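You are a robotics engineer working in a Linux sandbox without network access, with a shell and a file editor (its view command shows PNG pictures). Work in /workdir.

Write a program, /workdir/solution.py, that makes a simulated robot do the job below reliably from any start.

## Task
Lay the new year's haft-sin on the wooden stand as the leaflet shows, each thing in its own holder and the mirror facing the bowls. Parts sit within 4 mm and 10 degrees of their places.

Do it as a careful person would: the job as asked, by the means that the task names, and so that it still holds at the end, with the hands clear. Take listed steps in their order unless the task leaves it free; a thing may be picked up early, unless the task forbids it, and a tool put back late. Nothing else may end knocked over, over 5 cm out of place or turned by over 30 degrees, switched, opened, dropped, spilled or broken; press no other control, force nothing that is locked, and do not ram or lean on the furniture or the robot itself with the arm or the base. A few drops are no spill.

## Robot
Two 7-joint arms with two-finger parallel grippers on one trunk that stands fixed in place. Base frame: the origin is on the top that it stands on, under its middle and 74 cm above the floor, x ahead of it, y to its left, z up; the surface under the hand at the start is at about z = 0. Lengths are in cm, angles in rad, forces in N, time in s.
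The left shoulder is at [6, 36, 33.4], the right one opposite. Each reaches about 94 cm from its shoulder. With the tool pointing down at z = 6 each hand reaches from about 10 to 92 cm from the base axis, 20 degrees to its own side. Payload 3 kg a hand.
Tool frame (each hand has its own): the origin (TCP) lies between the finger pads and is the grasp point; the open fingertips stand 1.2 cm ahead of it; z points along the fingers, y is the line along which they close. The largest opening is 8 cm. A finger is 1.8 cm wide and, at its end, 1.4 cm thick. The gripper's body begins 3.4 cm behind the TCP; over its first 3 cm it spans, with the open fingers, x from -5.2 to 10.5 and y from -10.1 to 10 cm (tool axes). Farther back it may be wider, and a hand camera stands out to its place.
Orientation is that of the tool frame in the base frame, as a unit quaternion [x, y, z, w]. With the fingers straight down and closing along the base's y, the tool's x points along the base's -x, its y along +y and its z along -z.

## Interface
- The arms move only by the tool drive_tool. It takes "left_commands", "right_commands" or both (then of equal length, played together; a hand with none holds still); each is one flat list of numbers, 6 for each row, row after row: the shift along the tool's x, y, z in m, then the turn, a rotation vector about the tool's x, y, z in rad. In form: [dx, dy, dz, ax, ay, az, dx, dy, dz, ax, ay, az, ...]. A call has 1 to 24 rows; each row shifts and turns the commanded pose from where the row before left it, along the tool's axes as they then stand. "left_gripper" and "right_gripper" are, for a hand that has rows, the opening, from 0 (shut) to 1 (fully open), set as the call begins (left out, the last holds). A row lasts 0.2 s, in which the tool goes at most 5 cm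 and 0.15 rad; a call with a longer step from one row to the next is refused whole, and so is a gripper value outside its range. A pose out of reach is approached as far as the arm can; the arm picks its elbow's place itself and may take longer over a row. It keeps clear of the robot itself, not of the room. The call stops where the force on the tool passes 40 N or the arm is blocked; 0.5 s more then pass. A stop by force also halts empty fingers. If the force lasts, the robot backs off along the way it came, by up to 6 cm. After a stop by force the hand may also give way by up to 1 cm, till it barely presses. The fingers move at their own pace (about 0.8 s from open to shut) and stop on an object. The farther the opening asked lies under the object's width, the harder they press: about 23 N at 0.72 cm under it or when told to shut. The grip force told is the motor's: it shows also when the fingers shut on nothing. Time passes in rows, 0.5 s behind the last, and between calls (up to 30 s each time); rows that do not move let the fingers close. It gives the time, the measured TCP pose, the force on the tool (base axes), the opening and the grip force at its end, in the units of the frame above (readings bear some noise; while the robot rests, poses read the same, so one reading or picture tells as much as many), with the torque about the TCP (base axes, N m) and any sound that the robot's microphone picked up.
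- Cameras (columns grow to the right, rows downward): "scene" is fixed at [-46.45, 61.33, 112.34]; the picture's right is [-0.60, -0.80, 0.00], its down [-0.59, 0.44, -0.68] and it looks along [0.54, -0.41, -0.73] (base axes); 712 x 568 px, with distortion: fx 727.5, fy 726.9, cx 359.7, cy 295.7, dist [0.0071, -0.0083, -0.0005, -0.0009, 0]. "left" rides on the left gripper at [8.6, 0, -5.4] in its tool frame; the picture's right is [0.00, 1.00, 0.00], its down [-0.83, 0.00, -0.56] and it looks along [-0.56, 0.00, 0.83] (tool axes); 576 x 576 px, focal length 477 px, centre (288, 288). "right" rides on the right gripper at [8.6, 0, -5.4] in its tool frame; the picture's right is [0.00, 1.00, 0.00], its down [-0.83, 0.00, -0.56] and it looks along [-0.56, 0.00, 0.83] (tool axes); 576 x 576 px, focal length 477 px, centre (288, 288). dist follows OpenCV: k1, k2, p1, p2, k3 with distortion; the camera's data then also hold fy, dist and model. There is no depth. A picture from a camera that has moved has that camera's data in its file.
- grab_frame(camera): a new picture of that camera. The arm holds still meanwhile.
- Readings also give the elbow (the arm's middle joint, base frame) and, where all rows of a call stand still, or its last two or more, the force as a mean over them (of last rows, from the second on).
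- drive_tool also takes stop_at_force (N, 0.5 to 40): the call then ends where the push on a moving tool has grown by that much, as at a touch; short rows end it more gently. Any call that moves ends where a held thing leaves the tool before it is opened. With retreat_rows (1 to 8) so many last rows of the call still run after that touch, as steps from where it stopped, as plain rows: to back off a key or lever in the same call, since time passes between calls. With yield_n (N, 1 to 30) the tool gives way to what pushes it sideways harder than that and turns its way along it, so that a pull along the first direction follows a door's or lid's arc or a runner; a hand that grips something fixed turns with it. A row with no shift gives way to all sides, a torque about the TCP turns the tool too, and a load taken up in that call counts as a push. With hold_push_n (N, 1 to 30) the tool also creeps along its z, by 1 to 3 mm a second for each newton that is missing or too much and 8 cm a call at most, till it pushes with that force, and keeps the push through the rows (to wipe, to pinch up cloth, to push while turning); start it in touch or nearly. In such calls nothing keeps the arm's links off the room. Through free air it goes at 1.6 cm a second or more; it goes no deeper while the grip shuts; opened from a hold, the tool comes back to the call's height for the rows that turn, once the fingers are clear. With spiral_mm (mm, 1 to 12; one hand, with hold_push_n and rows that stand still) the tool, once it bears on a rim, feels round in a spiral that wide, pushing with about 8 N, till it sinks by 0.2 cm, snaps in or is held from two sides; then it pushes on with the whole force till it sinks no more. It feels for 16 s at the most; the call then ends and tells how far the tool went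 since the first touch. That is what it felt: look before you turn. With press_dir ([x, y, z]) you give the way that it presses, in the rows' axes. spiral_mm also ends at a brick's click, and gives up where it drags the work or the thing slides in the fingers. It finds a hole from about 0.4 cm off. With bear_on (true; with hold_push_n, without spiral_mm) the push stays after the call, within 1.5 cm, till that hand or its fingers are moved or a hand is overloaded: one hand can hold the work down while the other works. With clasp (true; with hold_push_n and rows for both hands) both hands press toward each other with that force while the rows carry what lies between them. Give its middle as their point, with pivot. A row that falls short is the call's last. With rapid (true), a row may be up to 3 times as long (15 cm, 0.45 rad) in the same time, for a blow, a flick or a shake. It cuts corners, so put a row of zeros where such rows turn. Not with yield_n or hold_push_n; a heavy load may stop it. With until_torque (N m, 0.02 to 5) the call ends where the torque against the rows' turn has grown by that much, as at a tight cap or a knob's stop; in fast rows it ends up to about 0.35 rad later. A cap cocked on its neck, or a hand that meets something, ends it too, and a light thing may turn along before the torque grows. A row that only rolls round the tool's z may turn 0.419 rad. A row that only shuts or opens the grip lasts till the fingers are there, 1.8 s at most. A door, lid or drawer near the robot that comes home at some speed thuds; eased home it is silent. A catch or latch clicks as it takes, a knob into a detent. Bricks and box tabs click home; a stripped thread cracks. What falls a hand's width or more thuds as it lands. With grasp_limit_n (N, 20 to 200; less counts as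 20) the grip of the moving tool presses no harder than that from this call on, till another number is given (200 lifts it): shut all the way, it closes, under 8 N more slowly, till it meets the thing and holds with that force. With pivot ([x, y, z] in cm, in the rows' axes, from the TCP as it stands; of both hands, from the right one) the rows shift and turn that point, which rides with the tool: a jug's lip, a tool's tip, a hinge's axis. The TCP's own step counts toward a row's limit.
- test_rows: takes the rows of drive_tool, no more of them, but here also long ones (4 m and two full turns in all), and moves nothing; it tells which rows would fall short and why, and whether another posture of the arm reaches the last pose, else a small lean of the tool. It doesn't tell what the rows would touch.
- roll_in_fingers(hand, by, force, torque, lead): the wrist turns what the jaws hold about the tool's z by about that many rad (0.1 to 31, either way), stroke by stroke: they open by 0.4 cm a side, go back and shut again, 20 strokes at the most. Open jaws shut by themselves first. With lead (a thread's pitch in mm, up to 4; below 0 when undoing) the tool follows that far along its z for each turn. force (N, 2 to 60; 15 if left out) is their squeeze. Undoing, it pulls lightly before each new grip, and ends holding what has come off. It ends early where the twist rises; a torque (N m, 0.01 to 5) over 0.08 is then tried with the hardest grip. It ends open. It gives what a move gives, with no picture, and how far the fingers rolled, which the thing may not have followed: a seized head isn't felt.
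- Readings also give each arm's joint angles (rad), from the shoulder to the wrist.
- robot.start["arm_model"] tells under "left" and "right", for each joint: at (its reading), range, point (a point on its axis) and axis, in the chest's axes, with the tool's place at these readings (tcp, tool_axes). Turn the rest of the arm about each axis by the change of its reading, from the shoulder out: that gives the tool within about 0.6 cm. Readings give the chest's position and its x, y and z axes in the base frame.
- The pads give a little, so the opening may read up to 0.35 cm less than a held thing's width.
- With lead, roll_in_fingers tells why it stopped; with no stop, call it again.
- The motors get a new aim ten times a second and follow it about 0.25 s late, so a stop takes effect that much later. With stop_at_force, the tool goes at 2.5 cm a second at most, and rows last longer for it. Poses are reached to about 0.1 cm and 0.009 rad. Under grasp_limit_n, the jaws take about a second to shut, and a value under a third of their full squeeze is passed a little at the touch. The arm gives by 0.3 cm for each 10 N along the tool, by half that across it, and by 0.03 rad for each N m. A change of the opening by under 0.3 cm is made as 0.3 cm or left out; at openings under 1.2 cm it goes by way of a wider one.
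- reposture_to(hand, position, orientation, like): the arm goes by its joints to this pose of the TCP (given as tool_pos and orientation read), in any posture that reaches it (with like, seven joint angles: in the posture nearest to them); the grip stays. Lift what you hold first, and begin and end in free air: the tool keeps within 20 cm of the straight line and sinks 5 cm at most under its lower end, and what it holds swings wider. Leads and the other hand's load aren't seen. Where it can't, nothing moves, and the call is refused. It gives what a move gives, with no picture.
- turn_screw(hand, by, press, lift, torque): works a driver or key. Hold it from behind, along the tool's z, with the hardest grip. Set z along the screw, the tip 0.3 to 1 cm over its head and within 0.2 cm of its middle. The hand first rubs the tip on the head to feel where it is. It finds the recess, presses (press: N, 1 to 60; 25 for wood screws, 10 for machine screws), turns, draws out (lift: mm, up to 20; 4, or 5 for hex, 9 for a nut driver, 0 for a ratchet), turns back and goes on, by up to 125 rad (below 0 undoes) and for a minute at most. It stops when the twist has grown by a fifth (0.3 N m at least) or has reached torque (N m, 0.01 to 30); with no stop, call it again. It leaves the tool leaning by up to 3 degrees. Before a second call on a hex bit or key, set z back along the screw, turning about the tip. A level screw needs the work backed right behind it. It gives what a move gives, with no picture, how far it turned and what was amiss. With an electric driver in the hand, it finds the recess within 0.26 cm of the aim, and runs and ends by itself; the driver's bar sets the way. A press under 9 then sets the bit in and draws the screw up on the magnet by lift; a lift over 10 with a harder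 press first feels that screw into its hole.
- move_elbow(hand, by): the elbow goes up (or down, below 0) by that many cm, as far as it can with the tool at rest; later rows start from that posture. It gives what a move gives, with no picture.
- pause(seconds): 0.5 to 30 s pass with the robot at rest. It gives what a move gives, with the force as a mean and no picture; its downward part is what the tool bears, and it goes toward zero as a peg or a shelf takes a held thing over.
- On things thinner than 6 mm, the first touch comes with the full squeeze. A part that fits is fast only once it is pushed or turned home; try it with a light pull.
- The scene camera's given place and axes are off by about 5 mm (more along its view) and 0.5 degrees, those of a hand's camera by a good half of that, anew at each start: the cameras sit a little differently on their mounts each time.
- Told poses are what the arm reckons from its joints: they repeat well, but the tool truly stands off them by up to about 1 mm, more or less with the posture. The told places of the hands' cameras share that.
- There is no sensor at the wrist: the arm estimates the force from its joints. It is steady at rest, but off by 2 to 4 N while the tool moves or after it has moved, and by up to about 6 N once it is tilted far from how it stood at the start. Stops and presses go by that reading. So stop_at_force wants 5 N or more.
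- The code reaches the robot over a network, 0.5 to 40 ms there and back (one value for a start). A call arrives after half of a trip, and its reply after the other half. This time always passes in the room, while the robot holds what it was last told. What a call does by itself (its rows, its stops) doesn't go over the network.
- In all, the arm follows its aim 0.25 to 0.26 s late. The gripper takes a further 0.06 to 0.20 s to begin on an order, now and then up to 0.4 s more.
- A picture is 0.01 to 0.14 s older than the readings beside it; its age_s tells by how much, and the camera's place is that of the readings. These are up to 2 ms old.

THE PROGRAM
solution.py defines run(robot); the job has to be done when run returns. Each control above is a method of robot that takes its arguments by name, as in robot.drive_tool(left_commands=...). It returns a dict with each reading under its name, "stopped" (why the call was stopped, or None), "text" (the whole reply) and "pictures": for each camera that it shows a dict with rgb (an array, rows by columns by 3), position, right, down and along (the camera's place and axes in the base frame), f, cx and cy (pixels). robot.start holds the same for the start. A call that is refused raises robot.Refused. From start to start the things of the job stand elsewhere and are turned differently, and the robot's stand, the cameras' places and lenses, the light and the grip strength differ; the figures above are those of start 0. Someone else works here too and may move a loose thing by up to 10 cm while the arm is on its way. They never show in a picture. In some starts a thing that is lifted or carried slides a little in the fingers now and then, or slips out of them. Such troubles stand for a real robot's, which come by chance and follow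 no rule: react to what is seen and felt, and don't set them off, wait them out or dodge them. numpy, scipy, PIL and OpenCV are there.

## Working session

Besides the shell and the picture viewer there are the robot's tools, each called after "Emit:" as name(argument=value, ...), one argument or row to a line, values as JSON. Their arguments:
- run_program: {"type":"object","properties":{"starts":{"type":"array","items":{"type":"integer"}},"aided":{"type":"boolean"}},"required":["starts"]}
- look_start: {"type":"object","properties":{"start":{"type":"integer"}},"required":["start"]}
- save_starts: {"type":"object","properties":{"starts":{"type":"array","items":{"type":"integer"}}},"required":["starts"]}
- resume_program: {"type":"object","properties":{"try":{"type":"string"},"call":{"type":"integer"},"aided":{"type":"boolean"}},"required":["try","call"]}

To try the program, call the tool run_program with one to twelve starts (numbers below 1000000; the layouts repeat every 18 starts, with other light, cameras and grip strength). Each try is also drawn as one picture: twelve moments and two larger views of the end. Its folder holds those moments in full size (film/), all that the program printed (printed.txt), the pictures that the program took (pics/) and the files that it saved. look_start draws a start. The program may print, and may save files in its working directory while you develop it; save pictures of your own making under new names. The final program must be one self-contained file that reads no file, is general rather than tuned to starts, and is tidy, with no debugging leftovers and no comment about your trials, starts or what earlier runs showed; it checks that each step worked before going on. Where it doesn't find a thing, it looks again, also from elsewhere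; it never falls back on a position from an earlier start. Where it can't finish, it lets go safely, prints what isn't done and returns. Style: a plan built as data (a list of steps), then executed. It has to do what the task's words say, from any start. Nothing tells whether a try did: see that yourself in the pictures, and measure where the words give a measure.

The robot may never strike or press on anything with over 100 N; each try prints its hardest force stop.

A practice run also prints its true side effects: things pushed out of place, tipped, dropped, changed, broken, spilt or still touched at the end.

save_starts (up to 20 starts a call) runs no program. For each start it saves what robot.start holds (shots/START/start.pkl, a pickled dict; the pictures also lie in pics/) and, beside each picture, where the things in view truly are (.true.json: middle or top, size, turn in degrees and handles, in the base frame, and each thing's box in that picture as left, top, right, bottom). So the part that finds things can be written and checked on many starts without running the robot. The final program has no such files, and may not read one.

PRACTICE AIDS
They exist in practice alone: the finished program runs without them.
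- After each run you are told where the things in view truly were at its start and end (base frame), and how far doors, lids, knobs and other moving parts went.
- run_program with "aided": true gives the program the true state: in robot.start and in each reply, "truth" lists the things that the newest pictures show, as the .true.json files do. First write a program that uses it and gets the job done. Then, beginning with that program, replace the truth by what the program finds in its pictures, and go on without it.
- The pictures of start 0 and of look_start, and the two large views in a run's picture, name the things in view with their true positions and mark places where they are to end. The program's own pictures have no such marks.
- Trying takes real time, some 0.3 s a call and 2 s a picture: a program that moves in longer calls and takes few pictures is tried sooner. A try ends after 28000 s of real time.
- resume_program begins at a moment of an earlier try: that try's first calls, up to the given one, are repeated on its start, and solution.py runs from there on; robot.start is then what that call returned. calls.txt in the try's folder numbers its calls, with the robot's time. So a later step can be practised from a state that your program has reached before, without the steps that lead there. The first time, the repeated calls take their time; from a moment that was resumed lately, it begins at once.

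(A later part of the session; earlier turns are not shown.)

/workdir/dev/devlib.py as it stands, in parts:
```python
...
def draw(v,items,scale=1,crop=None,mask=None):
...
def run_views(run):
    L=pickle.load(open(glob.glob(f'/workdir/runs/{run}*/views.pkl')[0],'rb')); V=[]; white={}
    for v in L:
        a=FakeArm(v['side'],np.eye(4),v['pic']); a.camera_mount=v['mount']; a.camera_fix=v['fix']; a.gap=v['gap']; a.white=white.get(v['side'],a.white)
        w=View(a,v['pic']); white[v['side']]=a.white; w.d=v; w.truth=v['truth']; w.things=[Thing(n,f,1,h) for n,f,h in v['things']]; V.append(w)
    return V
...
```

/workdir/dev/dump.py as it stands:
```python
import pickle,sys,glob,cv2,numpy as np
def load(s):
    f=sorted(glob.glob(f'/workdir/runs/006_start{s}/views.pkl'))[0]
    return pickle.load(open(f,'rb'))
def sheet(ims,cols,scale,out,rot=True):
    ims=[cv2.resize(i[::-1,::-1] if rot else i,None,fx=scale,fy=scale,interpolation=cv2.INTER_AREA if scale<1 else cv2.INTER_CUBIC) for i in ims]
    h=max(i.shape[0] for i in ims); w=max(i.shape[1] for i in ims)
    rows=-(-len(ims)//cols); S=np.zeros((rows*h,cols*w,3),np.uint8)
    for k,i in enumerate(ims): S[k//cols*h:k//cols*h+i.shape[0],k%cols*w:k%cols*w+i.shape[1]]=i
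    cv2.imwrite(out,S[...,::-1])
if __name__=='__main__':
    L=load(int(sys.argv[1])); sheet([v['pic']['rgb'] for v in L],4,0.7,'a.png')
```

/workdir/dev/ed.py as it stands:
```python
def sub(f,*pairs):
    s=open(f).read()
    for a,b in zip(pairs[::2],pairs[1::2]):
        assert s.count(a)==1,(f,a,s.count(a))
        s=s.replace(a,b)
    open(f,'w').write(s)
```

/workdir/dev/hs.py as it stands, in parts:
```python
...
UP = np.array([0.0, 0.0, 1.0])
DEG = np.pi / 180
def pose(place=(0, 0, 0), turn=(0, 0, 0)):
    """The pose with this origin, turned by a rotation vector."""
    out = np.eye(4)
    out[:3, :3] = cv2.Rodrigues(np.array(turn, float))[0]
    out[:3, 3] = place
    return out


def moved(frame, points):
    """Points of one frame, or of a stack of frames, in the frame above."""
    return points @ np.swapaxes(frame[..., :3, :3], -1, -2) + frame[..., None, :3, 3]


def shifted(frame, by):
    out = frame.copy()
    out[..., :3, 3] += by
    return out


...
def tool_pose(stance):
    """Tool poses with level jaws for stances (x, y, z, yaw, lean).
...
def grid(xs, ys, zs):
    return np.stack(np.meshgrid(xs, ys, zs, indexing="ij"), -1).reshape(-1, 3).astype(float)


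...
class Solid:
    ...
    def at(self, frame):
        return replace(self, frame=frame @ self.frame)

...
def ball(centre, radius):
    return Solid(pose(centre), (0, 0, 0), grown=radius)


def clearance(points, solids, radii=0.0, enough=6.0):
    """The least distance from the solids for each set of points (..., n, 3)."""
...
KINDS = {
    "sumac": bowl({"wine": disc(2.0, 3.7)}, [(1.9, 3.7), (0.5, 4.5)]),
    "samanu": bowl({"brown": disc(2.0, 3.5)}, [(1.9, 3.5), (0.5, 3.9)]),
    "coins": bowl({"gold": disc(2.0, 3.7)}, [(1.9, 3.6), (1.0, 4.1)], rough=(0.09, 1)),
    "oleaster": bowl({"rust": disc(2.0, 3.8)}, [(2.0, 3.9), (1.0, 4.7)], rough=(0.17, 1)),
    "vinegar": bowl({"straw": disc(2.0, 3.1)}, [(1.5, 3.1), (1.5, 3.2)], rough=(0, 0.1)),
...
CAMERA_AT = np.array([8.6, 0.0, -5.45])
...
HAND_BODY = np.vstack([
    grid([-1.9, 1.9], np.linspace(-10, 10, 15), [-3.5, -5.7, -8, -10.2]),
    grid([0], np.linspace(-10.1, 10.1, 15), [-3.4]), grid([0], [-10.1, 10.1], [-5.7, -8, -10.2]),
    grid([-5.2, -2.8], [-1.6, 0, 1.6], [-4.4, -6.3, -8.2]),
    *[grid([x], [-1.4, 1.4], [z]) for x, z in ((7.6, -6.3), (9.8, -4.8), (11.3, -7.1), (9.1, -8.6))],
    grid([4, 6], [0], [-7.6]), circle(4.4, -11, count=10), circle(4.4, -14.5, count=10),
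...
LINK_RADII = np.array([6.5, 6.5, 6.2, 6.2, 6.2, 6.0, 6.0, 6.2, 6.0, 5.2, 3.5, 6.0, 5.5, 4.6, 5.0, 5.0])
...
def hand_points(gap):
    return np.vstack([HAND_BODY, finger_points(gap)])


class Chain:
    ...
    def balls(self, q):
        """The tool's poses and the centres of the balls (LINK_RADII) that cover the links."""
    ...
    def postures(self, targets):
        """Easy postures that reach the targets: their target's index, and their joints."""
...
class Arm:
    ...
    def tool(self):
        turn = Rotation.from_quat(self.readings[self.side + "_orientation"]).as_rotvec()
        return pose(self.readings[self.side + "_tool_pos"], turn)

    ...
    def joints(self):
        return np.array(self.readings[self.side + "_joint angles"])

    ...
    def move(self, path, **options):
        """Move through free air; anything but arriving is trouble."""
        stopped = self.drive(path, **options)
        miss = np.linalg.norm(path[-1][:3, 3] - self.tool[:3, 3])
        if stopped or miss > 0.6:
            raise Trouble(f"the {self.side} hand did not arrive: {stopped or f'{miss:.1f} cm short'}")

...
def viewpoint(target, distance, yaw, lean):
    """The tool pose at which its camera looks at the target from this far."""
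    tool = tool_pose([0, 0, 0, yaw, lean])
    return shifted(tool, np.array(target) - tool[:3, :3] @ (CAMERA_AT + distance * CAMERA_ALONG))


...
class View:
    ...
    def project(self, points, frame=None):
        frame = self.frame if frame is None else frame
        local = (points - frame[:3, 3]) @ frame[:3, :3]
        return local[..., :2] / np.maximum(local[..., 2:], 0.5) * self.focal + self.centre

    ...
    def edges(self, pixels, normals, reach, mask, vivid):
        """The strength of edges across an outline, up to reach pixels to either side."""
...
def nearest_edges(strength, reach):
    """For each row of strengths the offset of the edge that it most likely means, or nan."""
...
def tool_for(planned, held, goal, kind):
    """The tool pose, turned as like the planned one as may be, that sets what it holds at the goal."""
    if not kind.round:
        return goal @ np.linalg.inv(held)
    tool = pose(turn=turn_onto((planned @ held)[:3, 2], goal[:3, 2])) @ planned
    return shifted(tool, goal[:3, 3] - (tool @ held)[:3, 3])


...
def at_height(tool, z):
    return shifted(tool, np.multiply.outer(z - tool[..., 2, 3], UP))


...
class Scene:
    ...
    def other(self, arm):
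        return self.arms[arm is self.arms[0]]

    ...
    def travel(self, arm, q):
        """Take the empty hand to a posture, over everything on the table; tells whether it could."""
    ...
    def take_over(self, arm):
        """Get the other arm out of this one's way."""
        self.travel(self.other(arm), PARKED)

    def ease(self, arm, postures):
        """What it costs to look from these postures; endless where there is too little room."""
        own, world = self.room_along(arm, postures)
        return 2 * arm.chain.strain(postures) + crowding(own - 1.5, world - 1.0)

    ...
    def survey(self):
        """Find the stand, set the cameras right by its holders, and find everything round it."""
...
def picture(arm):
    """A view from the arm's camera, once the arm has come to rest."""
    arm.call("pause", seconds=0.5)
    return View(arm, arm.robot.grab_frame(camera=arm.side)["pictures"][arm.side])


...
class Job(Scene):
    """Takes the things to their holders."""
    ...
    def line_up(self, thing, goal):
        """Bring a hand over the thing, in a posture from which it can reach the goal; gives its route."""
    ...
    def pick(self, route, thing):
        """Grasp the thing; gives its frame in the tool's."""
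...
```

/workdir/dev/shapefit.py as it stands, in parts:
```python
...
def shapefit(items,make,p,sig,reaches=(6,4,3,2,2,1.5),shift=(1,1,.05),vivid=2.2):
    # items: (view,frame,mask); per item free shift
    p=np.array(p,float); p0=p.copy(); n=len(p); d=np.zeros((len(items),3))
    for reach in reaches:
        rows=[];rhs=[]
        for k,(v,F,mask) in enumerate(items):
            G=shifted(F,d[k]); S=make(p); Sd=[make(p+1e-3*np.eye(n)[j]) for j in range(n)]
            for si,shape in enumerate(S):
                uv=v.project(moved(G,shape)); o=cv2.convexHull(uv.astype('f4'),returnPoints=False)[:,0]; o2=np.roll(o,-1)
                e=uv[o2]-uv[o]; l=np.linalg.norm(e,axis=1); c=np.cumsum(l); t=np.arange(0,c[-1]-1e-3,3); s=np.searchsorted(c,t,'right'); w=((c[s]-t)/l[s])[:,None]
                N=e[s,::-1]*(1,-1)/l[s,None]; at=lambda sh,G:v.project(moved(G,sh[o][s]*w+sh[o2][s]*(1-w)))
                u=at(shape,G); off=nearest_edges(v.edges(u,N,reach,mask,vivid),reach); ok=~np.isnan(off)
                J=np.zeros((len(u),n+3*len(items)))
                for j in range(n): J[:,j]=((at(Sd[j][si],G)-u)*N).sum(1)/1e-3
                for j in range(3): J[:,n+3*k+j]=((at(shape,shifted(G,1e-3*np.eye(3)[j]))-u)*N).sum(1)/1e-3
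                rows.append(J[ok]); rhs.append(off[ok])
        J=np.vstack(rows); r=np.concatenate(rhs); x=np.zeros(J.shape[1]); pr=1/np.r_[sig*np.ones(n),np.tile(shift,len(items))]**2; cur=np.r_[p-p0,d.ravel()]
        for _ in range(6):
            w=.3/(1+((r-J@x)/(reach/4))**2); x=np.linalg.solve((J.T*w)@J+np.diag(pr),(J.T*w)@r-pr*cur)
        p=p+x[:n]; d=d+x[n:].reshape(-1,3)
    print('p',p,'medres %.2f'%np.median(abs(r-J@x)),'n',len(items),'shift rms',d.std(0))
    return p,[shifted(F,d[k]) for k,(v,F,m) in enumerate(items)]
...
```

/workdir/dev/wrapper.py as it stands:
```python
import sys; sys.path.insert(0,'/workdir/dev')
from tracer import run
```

View /workdir/dev/a.png

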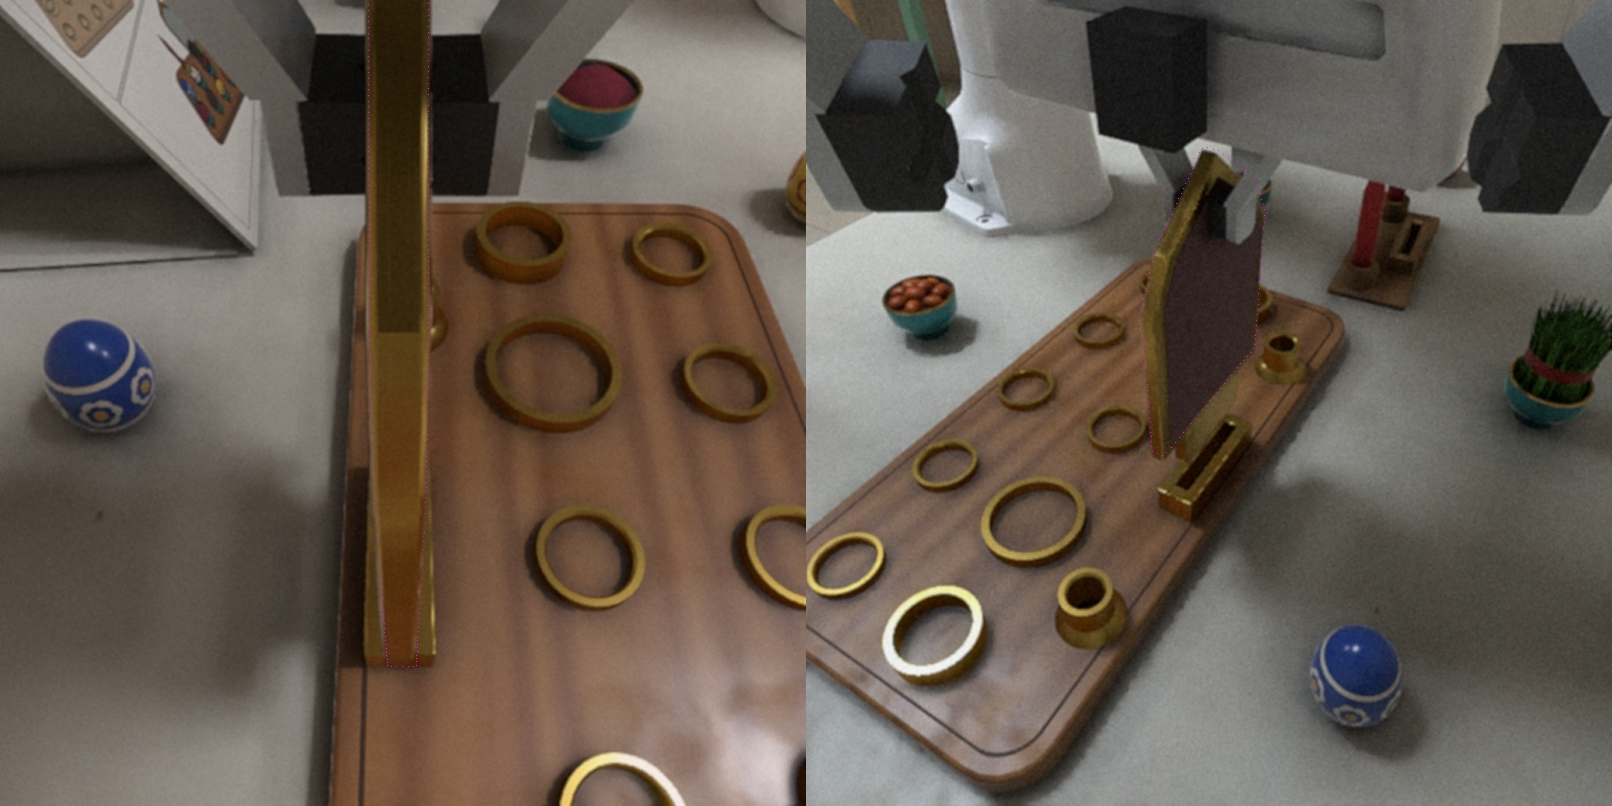

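```bash
cd /workdir/dev; export OMP_NUM_THREADS=1 OPENBLAS_NUM_THREADS=1; for s in 0 1 5 6; do grep -A12 "LAY mirror" ../runs/013_start$s/trace.txt | grep -E "watch|sight_in_hand mirror|touch" | cut -c1-150 | head -4; done; python3 - <<'EOF'
from devlib import *
ims=[]
for s in (0,5):
    V=run_views(f'013_start{s}')
    for i,v in enumerate(V):
        f=[f for f in v.d['fits'] if f[0]=='sight_in_hand' and f[1]=='mirror']
        if f and v.arm.gap>7:
            F=f[0][3]; im=draw(v,[(F,KINDS['mirror'])],3); c=(v.project(moved(F,np.array([[0,0,6.]])))[0]+.5)*3
            ims.append(cv2.getRectSubPix(im,(700,760),(float(int(c[0])),float(int(c[1]))))); break
sheet(ims,2,1,'a.png')
EOF
```

```text
  watch True [32.2  -5.42 30.83]
   v18 sight_in_hand mirror q1.00 change [ 0.19 -0.    0.16  0.51 -0.32  0.42] tilt 0.7 err [0.07 0.14 0.13] truetilt 0
   touch miss [0.06 0.05 0.57] gap 0.79
  watch True [32.34  5.41 30.82]
   v18 sight_in_hand mirror q1.00 change [-0.08  0.    0.09 -0.12 -0.13 -0.05] tilt 0.6 err [ 0.06 -0.13  0.14] truetilt 0
   touch miss [-0.02 -0.    0.49] gap 0.8
  watch True [ 32.19 -20.4   30.81]
   v18 sight_in_hand mirror q1.00 change [-0.04 -0.    0.11  0.42 -0.25  0.39] tilt 0.0 err [0.04 0.19 0.08] truetilt 0
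   touch miss [ 0.08 -0.06  0.55] gap 0.8
  watch True [32.25 -5.38 30.97]
   v18 sight_in_hand mirror q1.00 change [-0.07 -0.    0.13  0.68 -0.48 -0.08] tilt 1.0 err [0.05 0.12 0.18] truetilt 1
   touch miss [-0.01 -0.03  0.61] gap 0.79
```

View /workdir/dev/a.png

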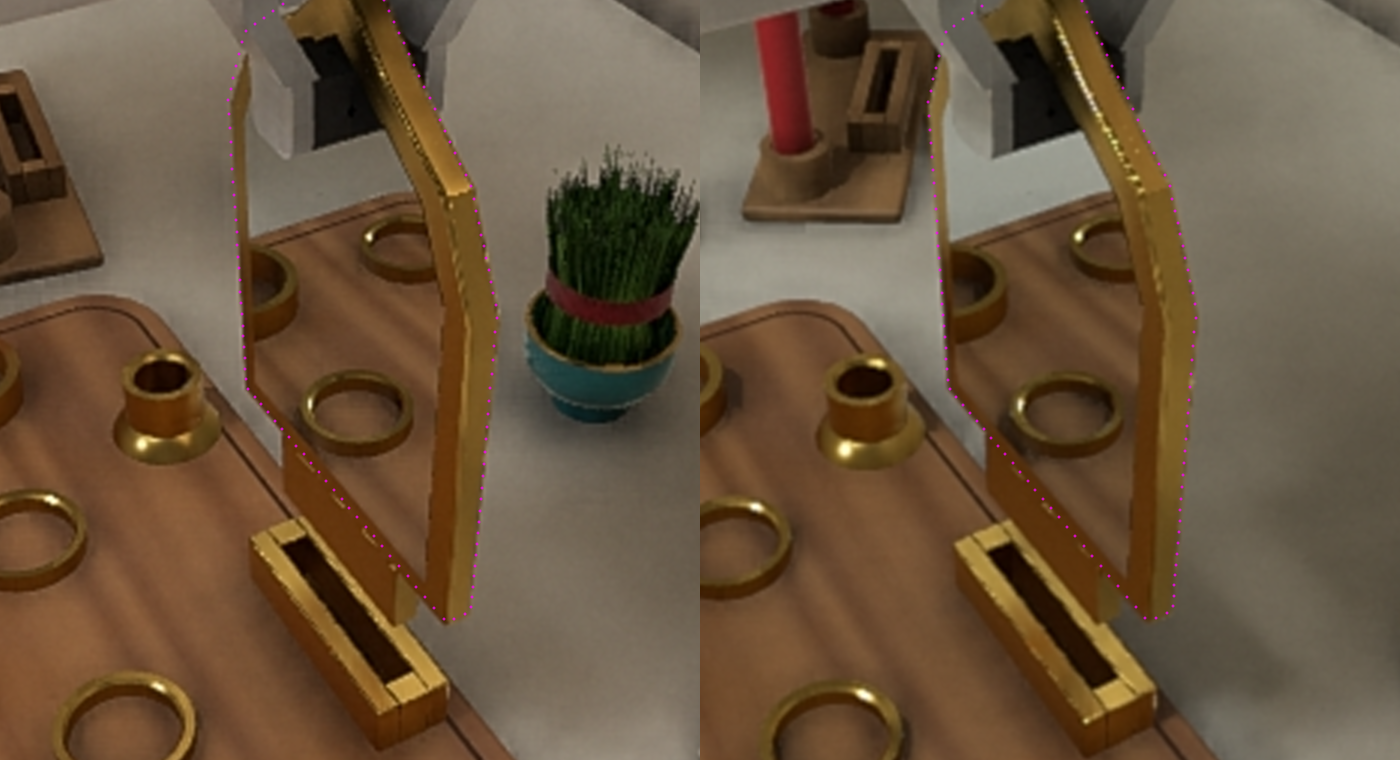

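```bash
cd /workdir/dev; grep -v "stand a" ../runs/019_start4/trace.txt | tail -n +32 | cut -c1-170 | awk '!/sight_in_hand mirror/' | head -60; echo; grep -v "stand a" ../runs/019_start3/trace.txt | cut -c1-170 | tail -n +49 | head -20
```

```text
   v[34] pick candle q1.00 a0.72 change [-0.03 -0.01 -0.    0.22  0.62 -0.  ] tilt 1.5 err [ 0.06  0.06 -0.  ] truetilt 0
  held [0.2  0.   7.96] gap 1.78
   v[35] sight_in_hand candle q0.87 a0.61 change [-0.05 -0.01  0.12 -0.66 -1.63  0.  ] tilt 2.2 err [0.1  0.03 0.11] truetilt 2
   v[35] sight_in_hand candle q1.00 a1.00 change [-0.11  0.    0.73 -0.98  0.93  0.  ] tilt 1.3 err [-0.03  0.15  0.73] truetilt 2
   touch miss [0.02 0.05 3.12] gap 1.78 True
  watch True [54.66  9.98 31.52]
   v[36, 37] sight_in_hand candle q1.00 a0.85 change [-0.    0.    0.03 -0.17  0.31  0.  ] tilt 0.7 err [-0.04  0.18  0.76] truetilt 2
   v[36, 37] sight_in_hand candle q1.00 a0.86 change [-0.    0.    0.06 -0.19  0.42  0.  ] tilt 0.7 err [-0.04  0.18  0.79] truetilt 2
   touch miss [-0.02 -0.01  3.18] gap 1.78 True
   v[38, 39] sight_in_hand candle q1.00 a0.86 change [-0.    0.    0.01 -0.03  0.2   0.  ] tilt 1.1 err [-0.08  0.16  0.82] truetilt 2
   v[38, 39] sight_in_hand candle q1.00 a0.84 change [ 0.03  0.    0.07 -0.02  0.88  0.  ] tilt 1.4 err [-0.07  0.15  0.89] truetilt 2
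   touch miss [-0.01  0.01  3.19] gap 1.78 True
   v[40, 41] sight_in_hand candle q1.00 a0.86 change [-0.01 -0.    0.01  0.05  0.06 -0.  ] tilt 1.0 err [-0.08  0.13  0.83] truetilt 2
   v[40, 41] sight_in_hand candle q1.00 a0.86 change [-0.01 -0.   -0.01  0.04  0.01 -0.  ] tilt 1.0 err [-0.09  0.14  0.81] truetilt 2
   touch miss [0.01 0.04 3.17] gap 1.78 True
   v[42, 43] sight_in_hand candle q1.00 a0.84 change [-0.01 -0.   -0.01  0.    0.11  0.  ] tilt 0.6 err [0.02 0.18 0.83] truetilt 2
   v[42, 43] sight_in_hand candle q1.00 a0.83 change [-0.03 -0.   -0.01 -0.01 -0.13  0.  ] tilt 0.6 err [0.01 0.19 0.83] truetilt 2
   touch miss [ 0.02 -0.    3.18] gap 1.78 True
   v[44, 45] sight_in_hand candle q1.00 a0.87 change [-0.01 -0.01 -0.03 -0.   -0.1  -0.  ] tilt 1.1 err [-0.06  0.19  0.8 ] truetilt 2
   v[44, 45] sight_in_hand candle q1.00 a0.87 change [-0.03 -0.   -0.08 -0.   -0.46 -0.  ] tilt 1.1 err [-0.06  0.19  0.76] truetilt 2
   touch miss [-0.03  0.02  3.14] gap 1.78 True
   v[46, 47] sight_in_hand candle q1.00 a0.84 change [ 0.    0.    0.01 -0.02 -0.03 -0.  ] tilt 1.1 err [-0.03  0.19  0.73] truetilt 2
   v[46, 47] sight_in_hand candle q1.00 a0.85 change [ 0.02  0.01  0.04 -0.04  0.33 -0.  ] tilt 1.1 err [-0.02  0.19  0.77] truetilt 2
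   touch miss [0.06 0.03 3.17] gap 1.78 True
   v[48, 49] sight_in_hand candle q1.00 a0.86 change [ 0.   -0.    0.03  0.04  0.32 -0.  ] tilt 0.5 err [-0.01  0.12  0.85] truetilt 2
   v[48, 49] sight_in_hand candle q1.00 a0.87 change [ 0.01 -0.01  0.07  0.08  0.59 -0.  ] tilt 0.7 err [-0.01  0.11  0.89] truetilt 2
   touch miss [0.02 0.02 3.15] gap 1.78 True
   v[50, 51] sight_in_hand candle q1.00 a0.81 change [ 0.    0.01 -0.    0.03  0.35  0.  ] tilt 1.0 err [-0.02  0.12  0.78] truetilt 2
   v[50, 51] sight_in_hand candle q1.00 a0.86 change [0.02 0.01 0.03 0.   0.65 0.  ] tilt 1.1 err [-0.01  0.12  0.82] truetilt 2
   touch miss [-0.01  0.04  3.18] gap 1.78 True
   v[52, 53] sight_in_hand candle q1.00 a0.87 change [-0.01  0.   -0.01  0.19  0.1  -0.  ] tilt 1.0 err [-0.04  0.1   0.81] truetilt 2
   v[52, 53] sight_in_hand candle q1.00 a0.86 change [ 0.    0.   -0.02  0.18  0.13 -0.  ] tilt 1.0 err [-0.04  0.1   0.8 ] truetilt 2
   touch miss [-0.    0.03  3.11] gap 1.78 True
  TROUBLE the candle does not go down into its place t 278.4 call 249
   touch miss [-0.01  0.05 -0.01] gap 1.78 True
LAY candle left socket t 307.5 call 266
  route ('left', array([ 41.25,  36.95,  14.  , -20.  ,   0.  ]), array([ 40.94,  21.45,  14.  , -44.  ,   0.  ]), np.float64(3.8))
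   v[57] pick candle q1.00 a0.71 change [-0.06 -0.05  0.   -0.31  0.51 -0.  ] tilt 1.6 err [ 0.03  0.07 -0.  ] truetilt 0
  held [0.24 0.   7.97] gap 1.78
   v[58] sight_in_hand candle q0.87 a0.61 change [-0.04 -0.02  0.06 -0.36 -2.32  0.  ] tilt 2.4 err [0.1  0.04 0.05] truetilt 2
   v[58] sight_in_hand candle q1.00 a0.98 change [-0.12  0.    0.74 -0.76  0.41  0.  ] tilt 1.2 err [-0.04  0.18  0.73] truetilt 2
   touch miss [-0.01 -0.05  3.16] gap 1.78 True
  watch True [54.7  10.08 31.31]
   v[59, 60] sight_in_hand candle q1.00 a0.87 change [ 0.01  0.    0.   -0.11  0.26 -0.  ] tilt 0.7 err [-0.06  0.18  0.78] truetilt 2
   v[59, 60] sight_in_hand candle q1.00 a0.88 change [ 0.02  0.    0.01 -0.1   0.34  0.  ] tilt 0.7 err [-0.05  0.18  0.78] truetilt 2
   touch miss [-0.03 -0.    3.14] gap 1.78 True
   v[61, 62] sight_in_hand candle q1.00 a0.85 change [-0.01 -0.   -0.04 -0.01 -0.24 -0.  ] tilt 0.9 err [-0.05  0.09  0.78] truetilt 2
   v[61, 62] sight_in_hand candle q1.00 a0.88 change [-0.02 -0.   -0.04 -0.05 -0.37 -0.  ] tilt 0.9 err [-0.06  0.1   0.77] truetilt 2
   touch miss [0.01 0.02 3.1 ] gap 1.78 True
   v[63, 64] sight_in_hand candle q1.00 a0.87 change [-0.01  0.   -0.    0.09  0.07  0.  ] tilt 0.4 err [-0.07  0.21  0.79] truetilt 2
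   v[63, 64] sight_in_hand candle q1.00 a0.87 change [-0.01  0.   -0.    0.09  0.01  0.  ] tilt 0.4 err [-0.07  0.21  0.79] truetilt 2
   touch miss [-0.   -0.04  3.16] gap 1.78 True
   v[65, 66] sight_in_hand candle q1.00 a0.89 change [-0.01  0.    0.05  0.11  0.25 -0.  ] tilt 1.1 err [-0.05  0.15  0.77] truetilt 2
   v[65, 66] sight_in_hand candle q1.00 a0.89 change [-0.02 -0.    0.03  0.12  0.08 -0.  ] tilt 1.1 err [-0.05  0.15  0.76] truetilt 2
   touch miss [0.02 0.03 3.16] gap 1.78 True
   v[67, 68] sight_in_hand candle q1.00 a0.87 change [ 0.01  0.    0.05 -0.01  0.55  0.  ] tilt 1.1 err [-0.04  0.19  0.85] truetilt 2
   v[67, 68] sight_in_hand candle q1.00 a0.87 change [0.06 0.   0.08 0.01 1.12 0.  ] tilt 1.5 err [-0.02  0.17  0.89] truetilt 2
   touch miss [-0.02  0.02  3.21] gap 1.78 True
   v[69, 70] sight_in_hand candle q1.00 a0.85 change [ 0.   -0.   -0.01  0.11  0.23  0.  ] tilt 0.9 err [-0.05  0.21  0.82] truetilt 2
   v[69, 70] sight_in_hand candle q1.00 a0.88 change [-0.   -0.    0.01  0.07  0.14  0.  ] tilt 0.9 err [-0.05  0.22  0.84] truetilt 2

LAY apple back right ring t 281.9 call 205
  route None
  MAKE WAY
  TROUBLE no arm can bring the apple to its place t 281.9 call 205
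LAY apple back right ring t 322.9 call 214
  route None
  MAKE WAY
  TROUBLE no arm can bring the apple to its place t 322.9 call 214
LAY apple back right ring t 363.1 call 222
  route None
  MAKE WAY
  TROUBLE no arm can bring the apple to its place t 363.1 call 222
LAY apple back right ring t 403.4 call 230
  route None
  MAKE WAY
  TROUBLE no arm can bring the apple to its place t 403.4 call 230
LAY apple back right ring t 443.6 call 238
  route None
  MAKE WAY
  TROUBLE no arm can bring the apple to its place t 443.6 call 238
```

```bash
cd /workdir/dev; export OMP_NUM_THREADS=1 OPENBLAS_NUM_THREADS=1; python3 - <<'EOF'
from devlib import *
V=run_views('019_start4'); ims=[]
for i,k,z,sc in ((35,0,2,3),(35,1,2,3),(37,0,4,4)):
    v=V[i]; F=[f for f in v.d['fits'] if f[1]=='candle'][k][3]
    im=draw(v,[(F,KINDS['candle'])],sc); c=(v.project(moved(F,np.array([[0,0,z]])))[0]+.5)*sc
    ims.append(cv2.getRectSubPix(im,(460,760),(float(int(c[0])),float(int(c[1])))))
sheet(ims,3,1,'a.png')
print([ (t.name,t.place) for t in V[-1].things if t.name=='apple'])
V=run_views('019_start3');print([ (t.name,t.place) for t in V[-1].things])
EOF
```

```text
[('apple', array([41.18, 62.37,  0.  ]))]
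[('stand', array([33.29, 20.03,  0.  ])), ('leaflet', array([55.31, -8.69,  0.  ])), ('rack', array([40.52, 53.15,  0.  ])), ('egg rest', array([ 43.19, -11.52,   0.  ])), ('mirror', array([41.06, 20.02,  1.8 ])), ('sumac', array([ 19.31, -23.65,   0.  ])), ('coins', array([13.39,  3.61,  0.  ])), ('vinegar', array([16.26, 17.39,  0.  ])), ('garlic', array([ 41.89, -23.92,   0.  ])), ('yellow egg', array([49.13, -8.46,  0.  ])), ('blue egg', array([23.07, -6.86,  0.  ])), ('apple', array([14.68, 47.63,  0.  ])), ('candle', array([40.68, 31.69,  1.8 ])), ('oleaster', array([43.33, 71.84,  0.  ])), ('candle', array([40.74,  8.69,  1.8 ])), ('samanu', array([55.72, 26.27,  0.  ])), ('wheatgrass', array([34.29, 19.98,  1.8 ]))]
```

View /workdir/dev/a.png

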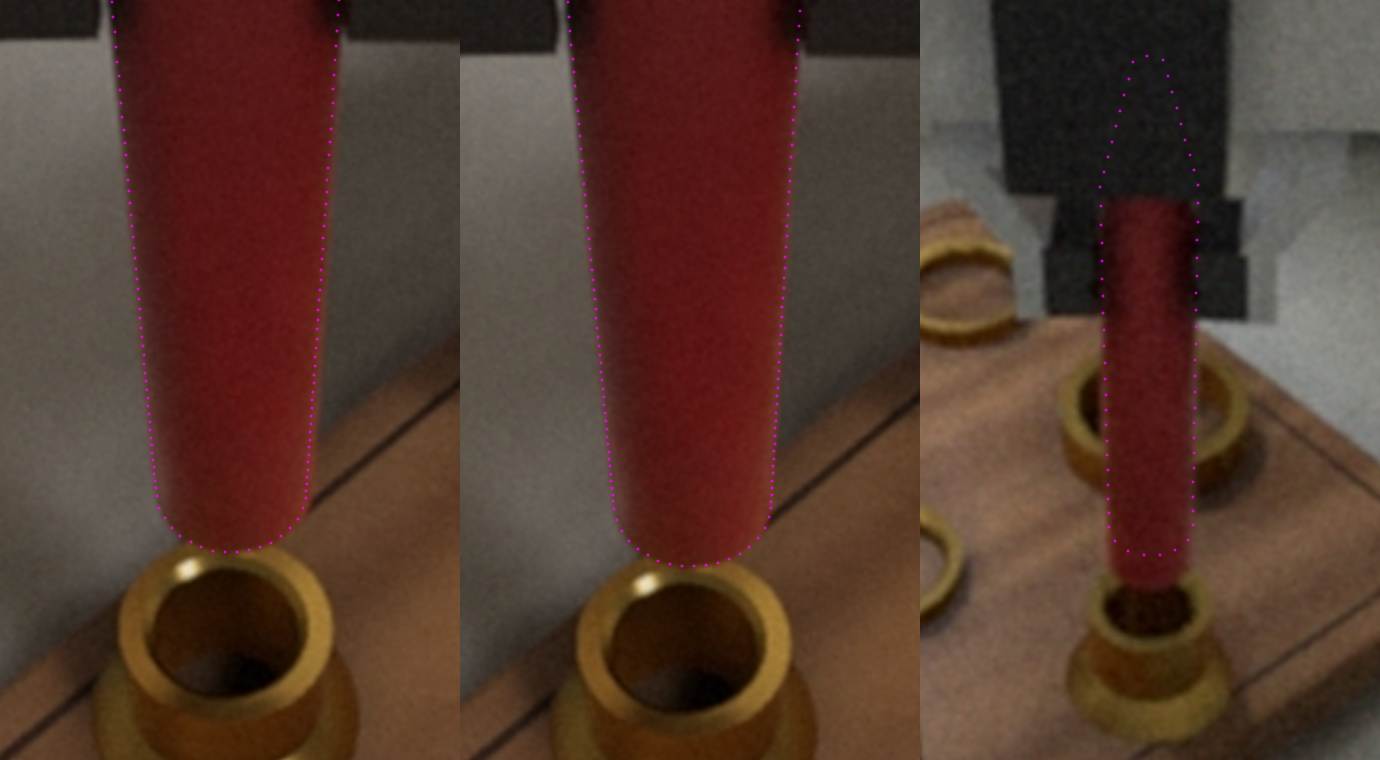

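```bash
cd /workdir/dev; cat t_why.py; cat > /workdir/solution.py <<'EOF'
import sys; sys.path.insert(0,'/workdir/dev')
import tracer, hs
from hs import *
def main(robot):
    job=Job(robot); job.survey()
    for name,holder in (('mirror','slot'),):
        goal=job.goal(holder); thing=min((t for t in job.things if t.name==name),key=lambda t:np.linalg.norm(t.place-goal[:3,3]))
        route=job.line_up(thing,goal); arm=route.arm; way=tool_pose(route.carry)
        held=job.pick(route,thing)
        arm.move([at_height(arm.tool,way[0,2,3])],stride=1.5); arm.move(way,stride=3,swing=.1)
        arm.move([tool_for(way[-1],held,shifted(goal,6*UP),thing.kind)],stride=2); thing.frame=arm.tool@held
        hs.picture(arm); o=job.other(arm); n=0
        screens=[ball(p,.5) for p in moved(arm.tool,hand_points(arm.gap))]+[ball(*one) for one in zip(arm.chain.balls(arm.joints[None])[1][0],LINK_RADII)]
        for yaw in range(-180,180,20):
            for d,lean in ((27,30),(30,15),(38,30),(36,10)):
                t=thing.place+5*UP; tool=viewpoint(t,d,yaw*DEG,lean*DEG)
                if clearance(np.linspace(thing.place,moved(tool,CAMERA_AT[None])[0],30)[2:],screens)<1: continue
                q=o.chain.postures(tool[None])[1]
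                q=[x for x in q if job.ease(o,x[None])[0]<8]
                if q and job.travel(o,q[0]): hs.picture(o); print(yaw,d,lean,end=';'); break
        job.take_over(arm)
        hs.picture(arm)
def run(robot): tracer.run(robot,main)
EOF
```

```text
from t_plan import *
def why(s,name,leans,parked=None):
    arms,things=setup(s); stand=[t for t in things if t.name=='stand'][0]
    if parked:
        for a in arms: a.parked=np.array(parked)
    for step in PLAN:
        c=[t for t in things if t.name==step['thing'] and not t.holder]
        if not c: continue
        h=HOLDERS[step['holder']]; goal=stand.frame@pose((h.x,h.y,STAND_TOP)); th=min(c,key=lambda t:np.linalg.norm(t.place-goal[:3,3]))
        if th.name==name: break
        th.frame=goal; th.holder=step['holder']
    standing=ROOM+[x for o in things if o is not th for x in o.solids()]; k=th.kind
    print('==',s,name,th.place,goal[:3,3])
    for lean in leans:
        yaws=np.arange(-180,180,6); tools=np.array([grasp_pose(th.frame,k,y*DEG,lean*DEG) for y in yaws])
        room=np.min([clearance(moved(backed(tools,by),hand_points(k.width+PLAY)),standing) for by in np.linspace(0,ENTRY,4)],0)
        u=np.flatnonzero(room>HAND_ROOM); line=f'{lean}: hand {len(u)} '
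        for arm,idle in zip(arms,arms[::-1]):
            if not len(u): continue
            i,q=arm.chain.postures(tools[u])
            if not len(q): line+=f'[{arm.side[0]} -] '; continue
            sol=ROOM[1:]+idle.chain.solids(idle.parked)
            lc=arm.chain.room(q,sol,standing); up,ok=arm.chain.follow(q,way_out(tools[u][i])); lu=np.where(ok,arm.chain.room(up,sol,standing).min(1),-9)
            b=np.argmax(lc); c=np.argmax(np.minimum(lc,lu))
            line+=f'[{arm.side[0]} ik {len(q)} best {lc[b]:.1f}@{yaws[u][i[b]]} (up {lu[b]:.1f}) with up {min(lc[c],lu[c]):.1f}@{yaws[u][i[c]]}] '
        print(line)
if __name__=='__main__':
    for a in sys.argv[1:]:
        s,n=a.split(':'); why(int(s),n,(24,12,0,-12,-24,-36,-48,-60),[-1.57,0,0,1.6,0,1.6,-0.75])
```

Emit:
run_program(
  starts=[1,12],
  aided=true,
)

```text
start 1: the program ran to its end; ended at 165 s after 120 calls; force stops 0; side effects: hs mirror is still touched; picture: runs/020_start1/film.png
truly, at the start (base frame, cm): sumac bowl middle [35.7, -37.8, 2.3], turned 8.0 degrees; samanu bowl middle [12.0, 12.5, 2.0], turned 138.0 degrees; coin bowl middle [15.0, -50.7, 2.0], turned 41.0 degrees; oleaster bowl middle [54.3, -5.5, 2.4], turned 155.0 degrees; vinegar bowl middle [45.7, -57.4, 1.8], turned 76.0 degrees; garlic bowl middle [21.4, -38.4, 2.9], turned -179.0 degrees; wheatgrass bowl middle [15.4, 2.8, 4.4], turned 23.0 degrees; small apple middle [25.4, 40.1, 2.6], turned -170.0 degrees; brass mirror middle [42.6, 23.8, 9.1], turned -65.0 degrees; red taper candle middle [37.2, 28.5, 6.3], turned -65.0 degrees; blue wooden egg middle [48.7, -16.5, 2.7], turned 69.0 degrees; red taper candle middle [42.6, 16.7, 6.3], turned -65.0 degrees; yellow wooden egg middle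 [44.8, -44.6, 3.3], turned -97.0 degrees; egg rest middle [45.3, -40.8, 1.0], turned -97.0 degrees; leaflet middle [65.7, -44.6, 13.3], turned -91.0 degrees; candle holder middle [40.9, 23.1, 1.4], turned -65.0 degrees
truly, at the end (base frame, cm): sumac bowl middle [35.7, -37.8, 2.3], turned 8.0 degrees; coin bowl middle [15.0, -50.7, 2.0], turned 41.0 degrees; oleaster bowl middle [54.3, -5.5, 2.4], turned 155.0 degrees; vinegar bowl middle [45.7, -57.4, 1.8], turned 76.0 degrees; garlic bowl middle [21.4, -38.4, 2.9], turned -179.0 degrees; small apple middle [25.4, 40.1, 2.6], turned -170.0 degrees; brass mirror middle [41.1, -10.3, 16.1], turned -90.0 degrees; red taper candle middle [37.2, 28.5, 6.3], turned -65.0 degrees; blue wooden egg middle [48.7, -16.5, 2.7], turned 69.0 degrees; red taper candle middle [42.5, 16.7, 6.3], turned -65.0 degrees; yellow wooden egg middle [44.8, -44.6, 3.3], turned -97.0 degrees; wooden stand middle [33.2, -10.0, 2.1], turned -90.0 degrees; egg rest middle [45.3, -40.8, 1.0], turned -97.0 degrees; candle holder middle [40.9, 23.1, 1.4], turned -65.0 degrees; leaflet middle [65.7, -44.6, 13.3], turned -91.0 degrees
-120 27 30;-100 27 30;-80 27 30;-60 27 30;-40 38 30;

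start 12: the program ran to its end; ended at 164 s after 121 calls; force stops 0; side effects: hs mirror is still touched; picture: runs/020_start12/film.png
truly, at the start (base frame, cm): sumac bowl middle [32.4, -35.2, 2.3], turned -35.0 degrees; samanu bowl middle [29.3, 29.1, 2.0], turned -13.0 degrees; coin bowl middle [38.7, -46.6, 2.0], turned 133.0 degrees; oleaster bowl middle [9.9, 8.1, 2.4], turned 2.0 degrees; garlic bowl middle [16.8, -20.5, 2.9], turned 62.0 degrees; wheatgrass bowl middle [10.1, -1.2, 4.4], turned -75.0 degrees; small apple middle [32.4, 43.1, 2.6], turned -139.0 degrees; brass mirror middle [55.1, 20.1, 9.1], turned -111.0 degrees; red taper candle middle [54.7, 27.3, 6.3], turned -111.0 degrees; blue wooden egg middle [28.1, -25.6, 2.7], turned 16.0 degrees; red taper candle middle [50.0, 15.2, 6.3], turned -111.0 degrees; yellow wooden egg middle [49.9, -21.3, 2.7], turned 15.0 degrees; leaflet middle [65.9, -22.5, 13.3], turned -88.0 degrees; egg rest middle [43.0, -31.5, 1.0], turned -90.0 degrees; candle holder middle [53.5, 20.8, 1.4], turned -111.0 degrees; wooden stand middle [33.2, 0.0, 2.1], turned -90.0 degrees
truly, at the end (base frame, cm): sumac bowl middle [32.4, -35.2, 2.3], turned -35.0 degrees; samanu bowl middle [29.3, 29.1, 2.0], turned -13.0 degrees; coin bowl middle [38.7, -46.6, 2.0], turned 133.0 degrees; oleaster bowl middle [9.9, 8.1, 2.4], turned 2.0 degrees; vinegar bowl middle [15.6, -47.1, 1.8], turned 13.0 degrees; garlic bowl middle [16.8, -20.5, 2.9], turned 62.0 degrees; wheatgrass bowl middle [10.1, -1.2, 4.4], turned -75.0 degrees; small apple middle [32.4, 43.1, 2.6], turned -139.0 degrees; brass mirror middle [41.1, 0.3, 16.1], turned -90.0 degrees; blue wooden egg middle [28.1, -25.6,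 2.7], turned 16.0 degrees; yellow wooden egg middle [49.9, -21.3, 2.7], turned 15.0 degrees; wooden stand middle [33.2, 0.0, 2.1], turned -90.0 degrees; leaflet middle [65.9, -22.5, 13.3], turned -88.0 degrees; egg rest middle [43.0, -31.5, 1.0], turned -90.0 degrees
20 38 30;60 27 30;80 27 30;100 27 30;120 27 30;140 36 10;
```

```bash
cd /workdir/dev; cp wrapper.py ../solution.py; export OMP_NUM_THREADS=1 OPENBLAS_NUM_THREADS=1; python3 - <<'EOF'
from devlib import *
ims=[]
for s,idx in ((1,(-6,-3,-2)),(12,(-7,-6,-2))):
  V=run_views(f'020_start{s}/'[:-1]+'/..' and f'020_start{s}') if s==12 else None
  if V is None:
    import glob,devlib
    g=glob.glob; glob.glob=lambda p:['/workdir/runs/020_start1/views.pkl']; V=run_views('x'); glob.glob=g
  for i in idx:
    v=V[i]; F=[t for t in v.things if t.name=='mirror'][0].frame; sc=2
    im=draw(v,[],sc); c=(v.project(moved(F,np.array([[0,0,8.]])))[0]+.5)*sc
    ims.append(cv2.getRectSubPix(im,(440,600),(float(int(c[0])),float(int(c[1])))))
sheet(ims,3,1,'a.png')
from ed import sub
sub('devlib.py',"glob.glob(f'/workdir/runs/{run}*/views.pkl')[0]","sorted(glob.glob(f'/workdir/runs/{run}*/views.pkl'),key=len)[0]")
EOF
```

```text
(no output)
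```

View /workdir/dev/a.png

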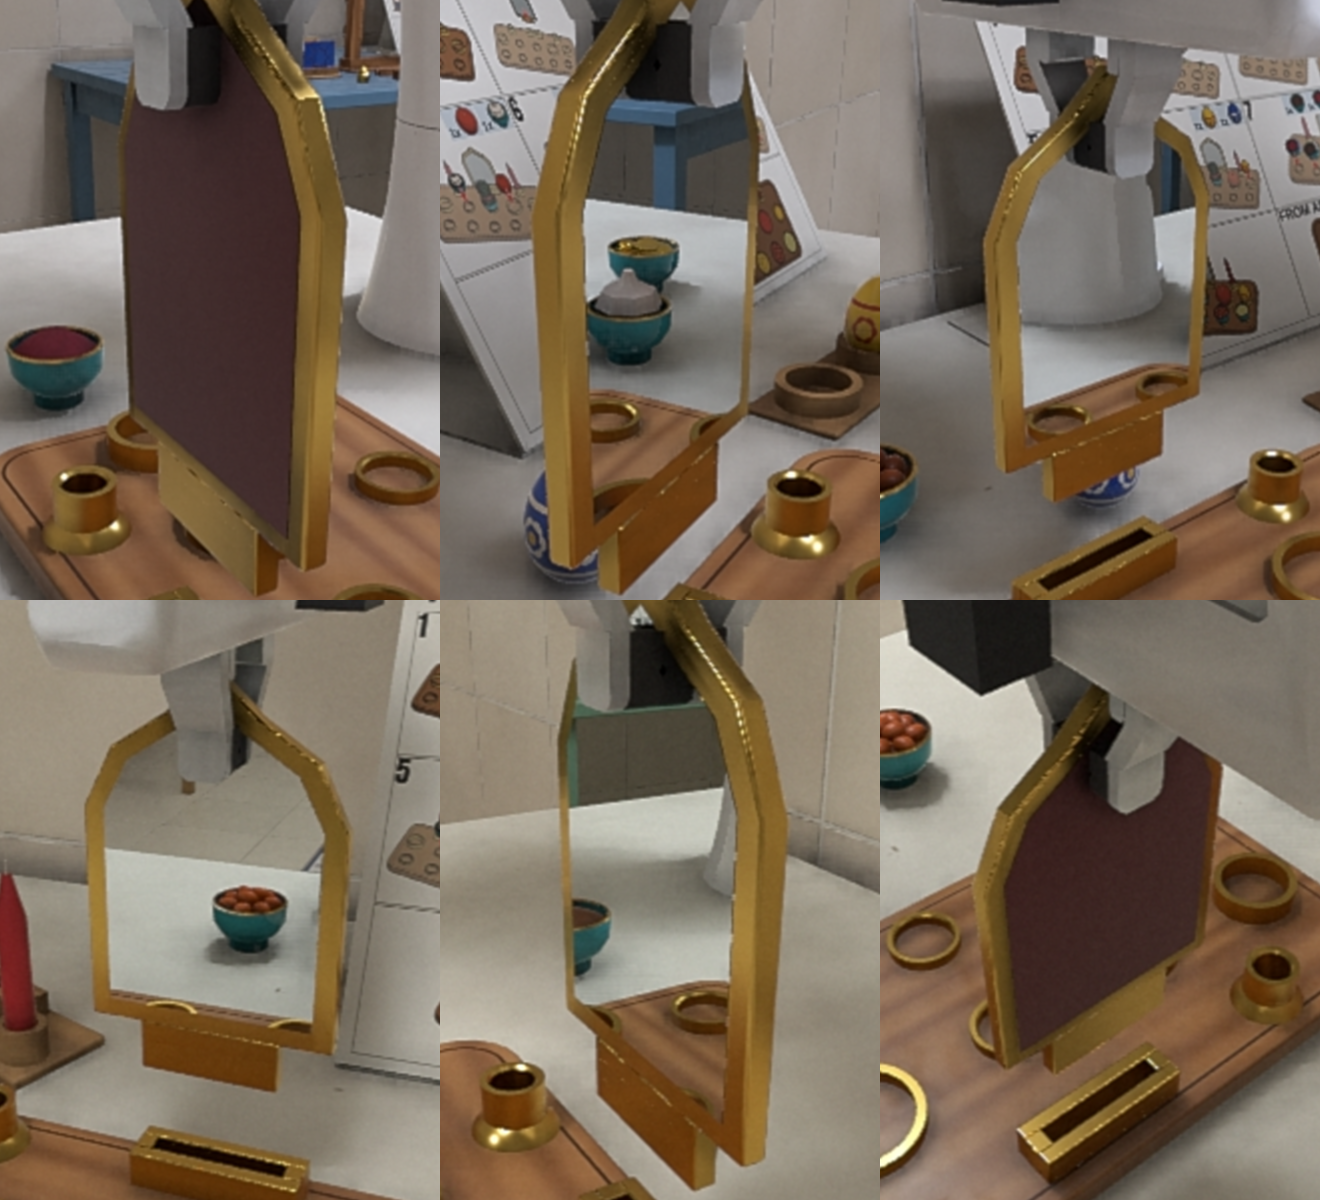

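```bash
cd /workdir/dev; export OMP_NUM_THREADS=1 OPENBLAS_NUM_THREADS=1; cat > ba.py <<'EOF'
from devlib import *
def ba(items,frames,sig_pose,make,p,sig,reaches=(6,4,3,2,2,1.5),view_sig=.05,vivid=2.2,quiet=False):
    """items: (view,instance,mask,pre) ; thing frame = pre@frames[instance]"""
    p=np.array(p,float); p0=p.copy(); n=len(p); m=len(frames); d=np.zeros((m,6)); e=np.zeros((len(items),3))
    N=n+6*m+3*len(items)
    pr=1/np.r_[sig*np.ones(n),np.maximum(np.broadcast_to(sig_pose,(m,6)).ravel(),1e-4),np.full(3*len(items),view_sig)]**2
    for reach in reaches:
        rows=[];rhs=[];S=make(p); Sd=[make(p+1e-3*np.eye(n)[j]) for j in range(n)]; tot=0
        for k,(v,i,mask) in enumerate(items):
            place=lambda dd,ee:shifted(frames[i]@pose(dd[:3],dd[3:]),ee); G=place(d[i],e[k])
            for si,shape in enumerate(S):
                uv=v.project(moved(G,shape)); o=cv2.convexHull(uv.astype('f4'),returnPoints=False)[:,0]; o2=np.roll(o,-1)
                ed=uv[o2]-uv[o]; l=np.linalg.norm(ed,axis=1); c=np.cumsum(l); t=np.linspace(0,c[-1]-1e-3,int(min(300,c[-1]/4)+2)); s=np.searchsorted(c,t,'right'); w=((c[s]-t)/l[s])[:,None]
                Nn=ed[s,::-1]*(1,-1)/l[s,None]; at=lambda sh,G:v.project(moved(G,sh[o][s]*w+sh[o2][s]*(1-w)))
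                u=at(shape,G); st=v.edges(u,Nn,reach,mask,vivid); off=nearest_edges(st,reach); ok=~np.isnan(off); tot+=(~np.isnan(st).any(1)).sum()
                J=np.zeros((len(u),N))
                for j in range(n): J[:,j]=((at(Sd[j][si],G)-u)*Nn).sum(1)/1e-3
                for j in range(6): J[:,n+6*i+j]=((at(shape,place(d[i]+1e-4*np.eye(6)[j],e[k]))-u)*Nn).sum(1)/1e-4
                for j in range(3): J[:,n+6*m+3*k+j]=((at(shape,place(d[i],e[k]+1e-3*np.eye(3)[j]))-u)*Nn).sum(1)/1e-3
                rows.append(J[ok]); rhs.append(off[ok])
        J=np.vstack(rows); r=np.concatenate(rhs); x=np.zeros(N); cur=np.r_[p-p0,d.ravel(),e.ravel()]
        for _ in range(6):
            w=.1/(1+((r-J@x)/(reach/3))**2); x=np.linalg.solve((J.T*w)@J+np.diag(pr),(J.T*w)@r-pr*cur)
        p=p+x[:n]; d=d+x[n:n+6*m].reshape(-1,6); e=e+x[n+6*m:].reshape(-1,3)
    with np.printoptions(precision=3): print('p',p,'medres %.2f'%np.median(abs(r-J@x)),'agree %.2f'%((abs(r-J@x)<1).sum()/tot),'n',len(items),'view rms',e.std(0),'pose mean',d.mean(0),'rms',d.std(0))
    return p,[shifted(frames[i]@pose(d[i,:3],d[i,3:]),e[k]) for k,(v,i,mask) in enumerate(items)],d
EOF
cat > t_mir.py <<'EOF'
from ba import *
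items=[];frames=[]
for s,n in ((1,5),(12,6)):
    V=run_views(f'020_start{s}'); own=V[-1]
    F=[t for t in own.things if t.name=='mirror'][0].frame; frames.append(F)
    for v in V[-n-1:]:
        if v is not own: v.screens+=[*own.screens,moved(own.tool,HAND_BODY[:200])]
        if v is own: v.screens=[]
        items.append((v,len(frames)-1,v.mask()))
def make(p):
    y1,z0,z1,y2,z2,z3,t1,inset,t2,ty,tt=p
    outer=[(y1,z0),(y1,z1),(y2,z2),(0.0,z3)]; inner=[(y1-inset,z0+inset),(y1-inset,z1-inset*.3),(y2-inset*.7,z2-inset*.7),(0,z3-inset*1.2)]
    return [np.array([(x*t,s*y,z) for poly,t in ((outer,t1),(inner,t2)) for y,z in poly for s in(1,-1) for x in(1,-1)]),grid([-tt,tt],[-ty,ty],[0,z0])]
p,G,d=ba(items,frames,(.3,.5,.3,.03,.03,.03),make,(5.15,2.27,11.25,4.02,13.47,16.4,.33,.2,.42,2.9,.35),.2,reaches=(10,6,4,3,2,2,1.5))
print(d)
ims=[]
for k in (1,4,5,6,7,11):
    v=items[k][0]; sc=2; im=draw(v,[(G[k],make(p))],sc); c=(v.project(moved(G[k],np.array([[0,0,8. if k!=5 else 11]])))[0]+.5)*sc
    ims.append(cv2.getRectSubPix(im,(400,680),(float(int(c[0])),float(int(c[1])))))
sheet(ims,3,1,'a.png')
EOF
python3 t_mir.py
```

```text
p [ 5.14   2.226 11.191  3.985 13.412 16.491  0.327  0.059  0.373  2.935  0.359] medres 0.32 agree 0.76 n 13 view rms [0.025 0.011 0.009] pose mean [-0.011  0.022  0.126  0.     0.003  0.005] rms [0.051 0.294 0.017 0.001 0.001 0.006]
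[[ 0.04 -0.27  0.11 -0.    0.   -0.  ]
 [-0.06  0.32  0.14  0.    0.    0.01]]
```

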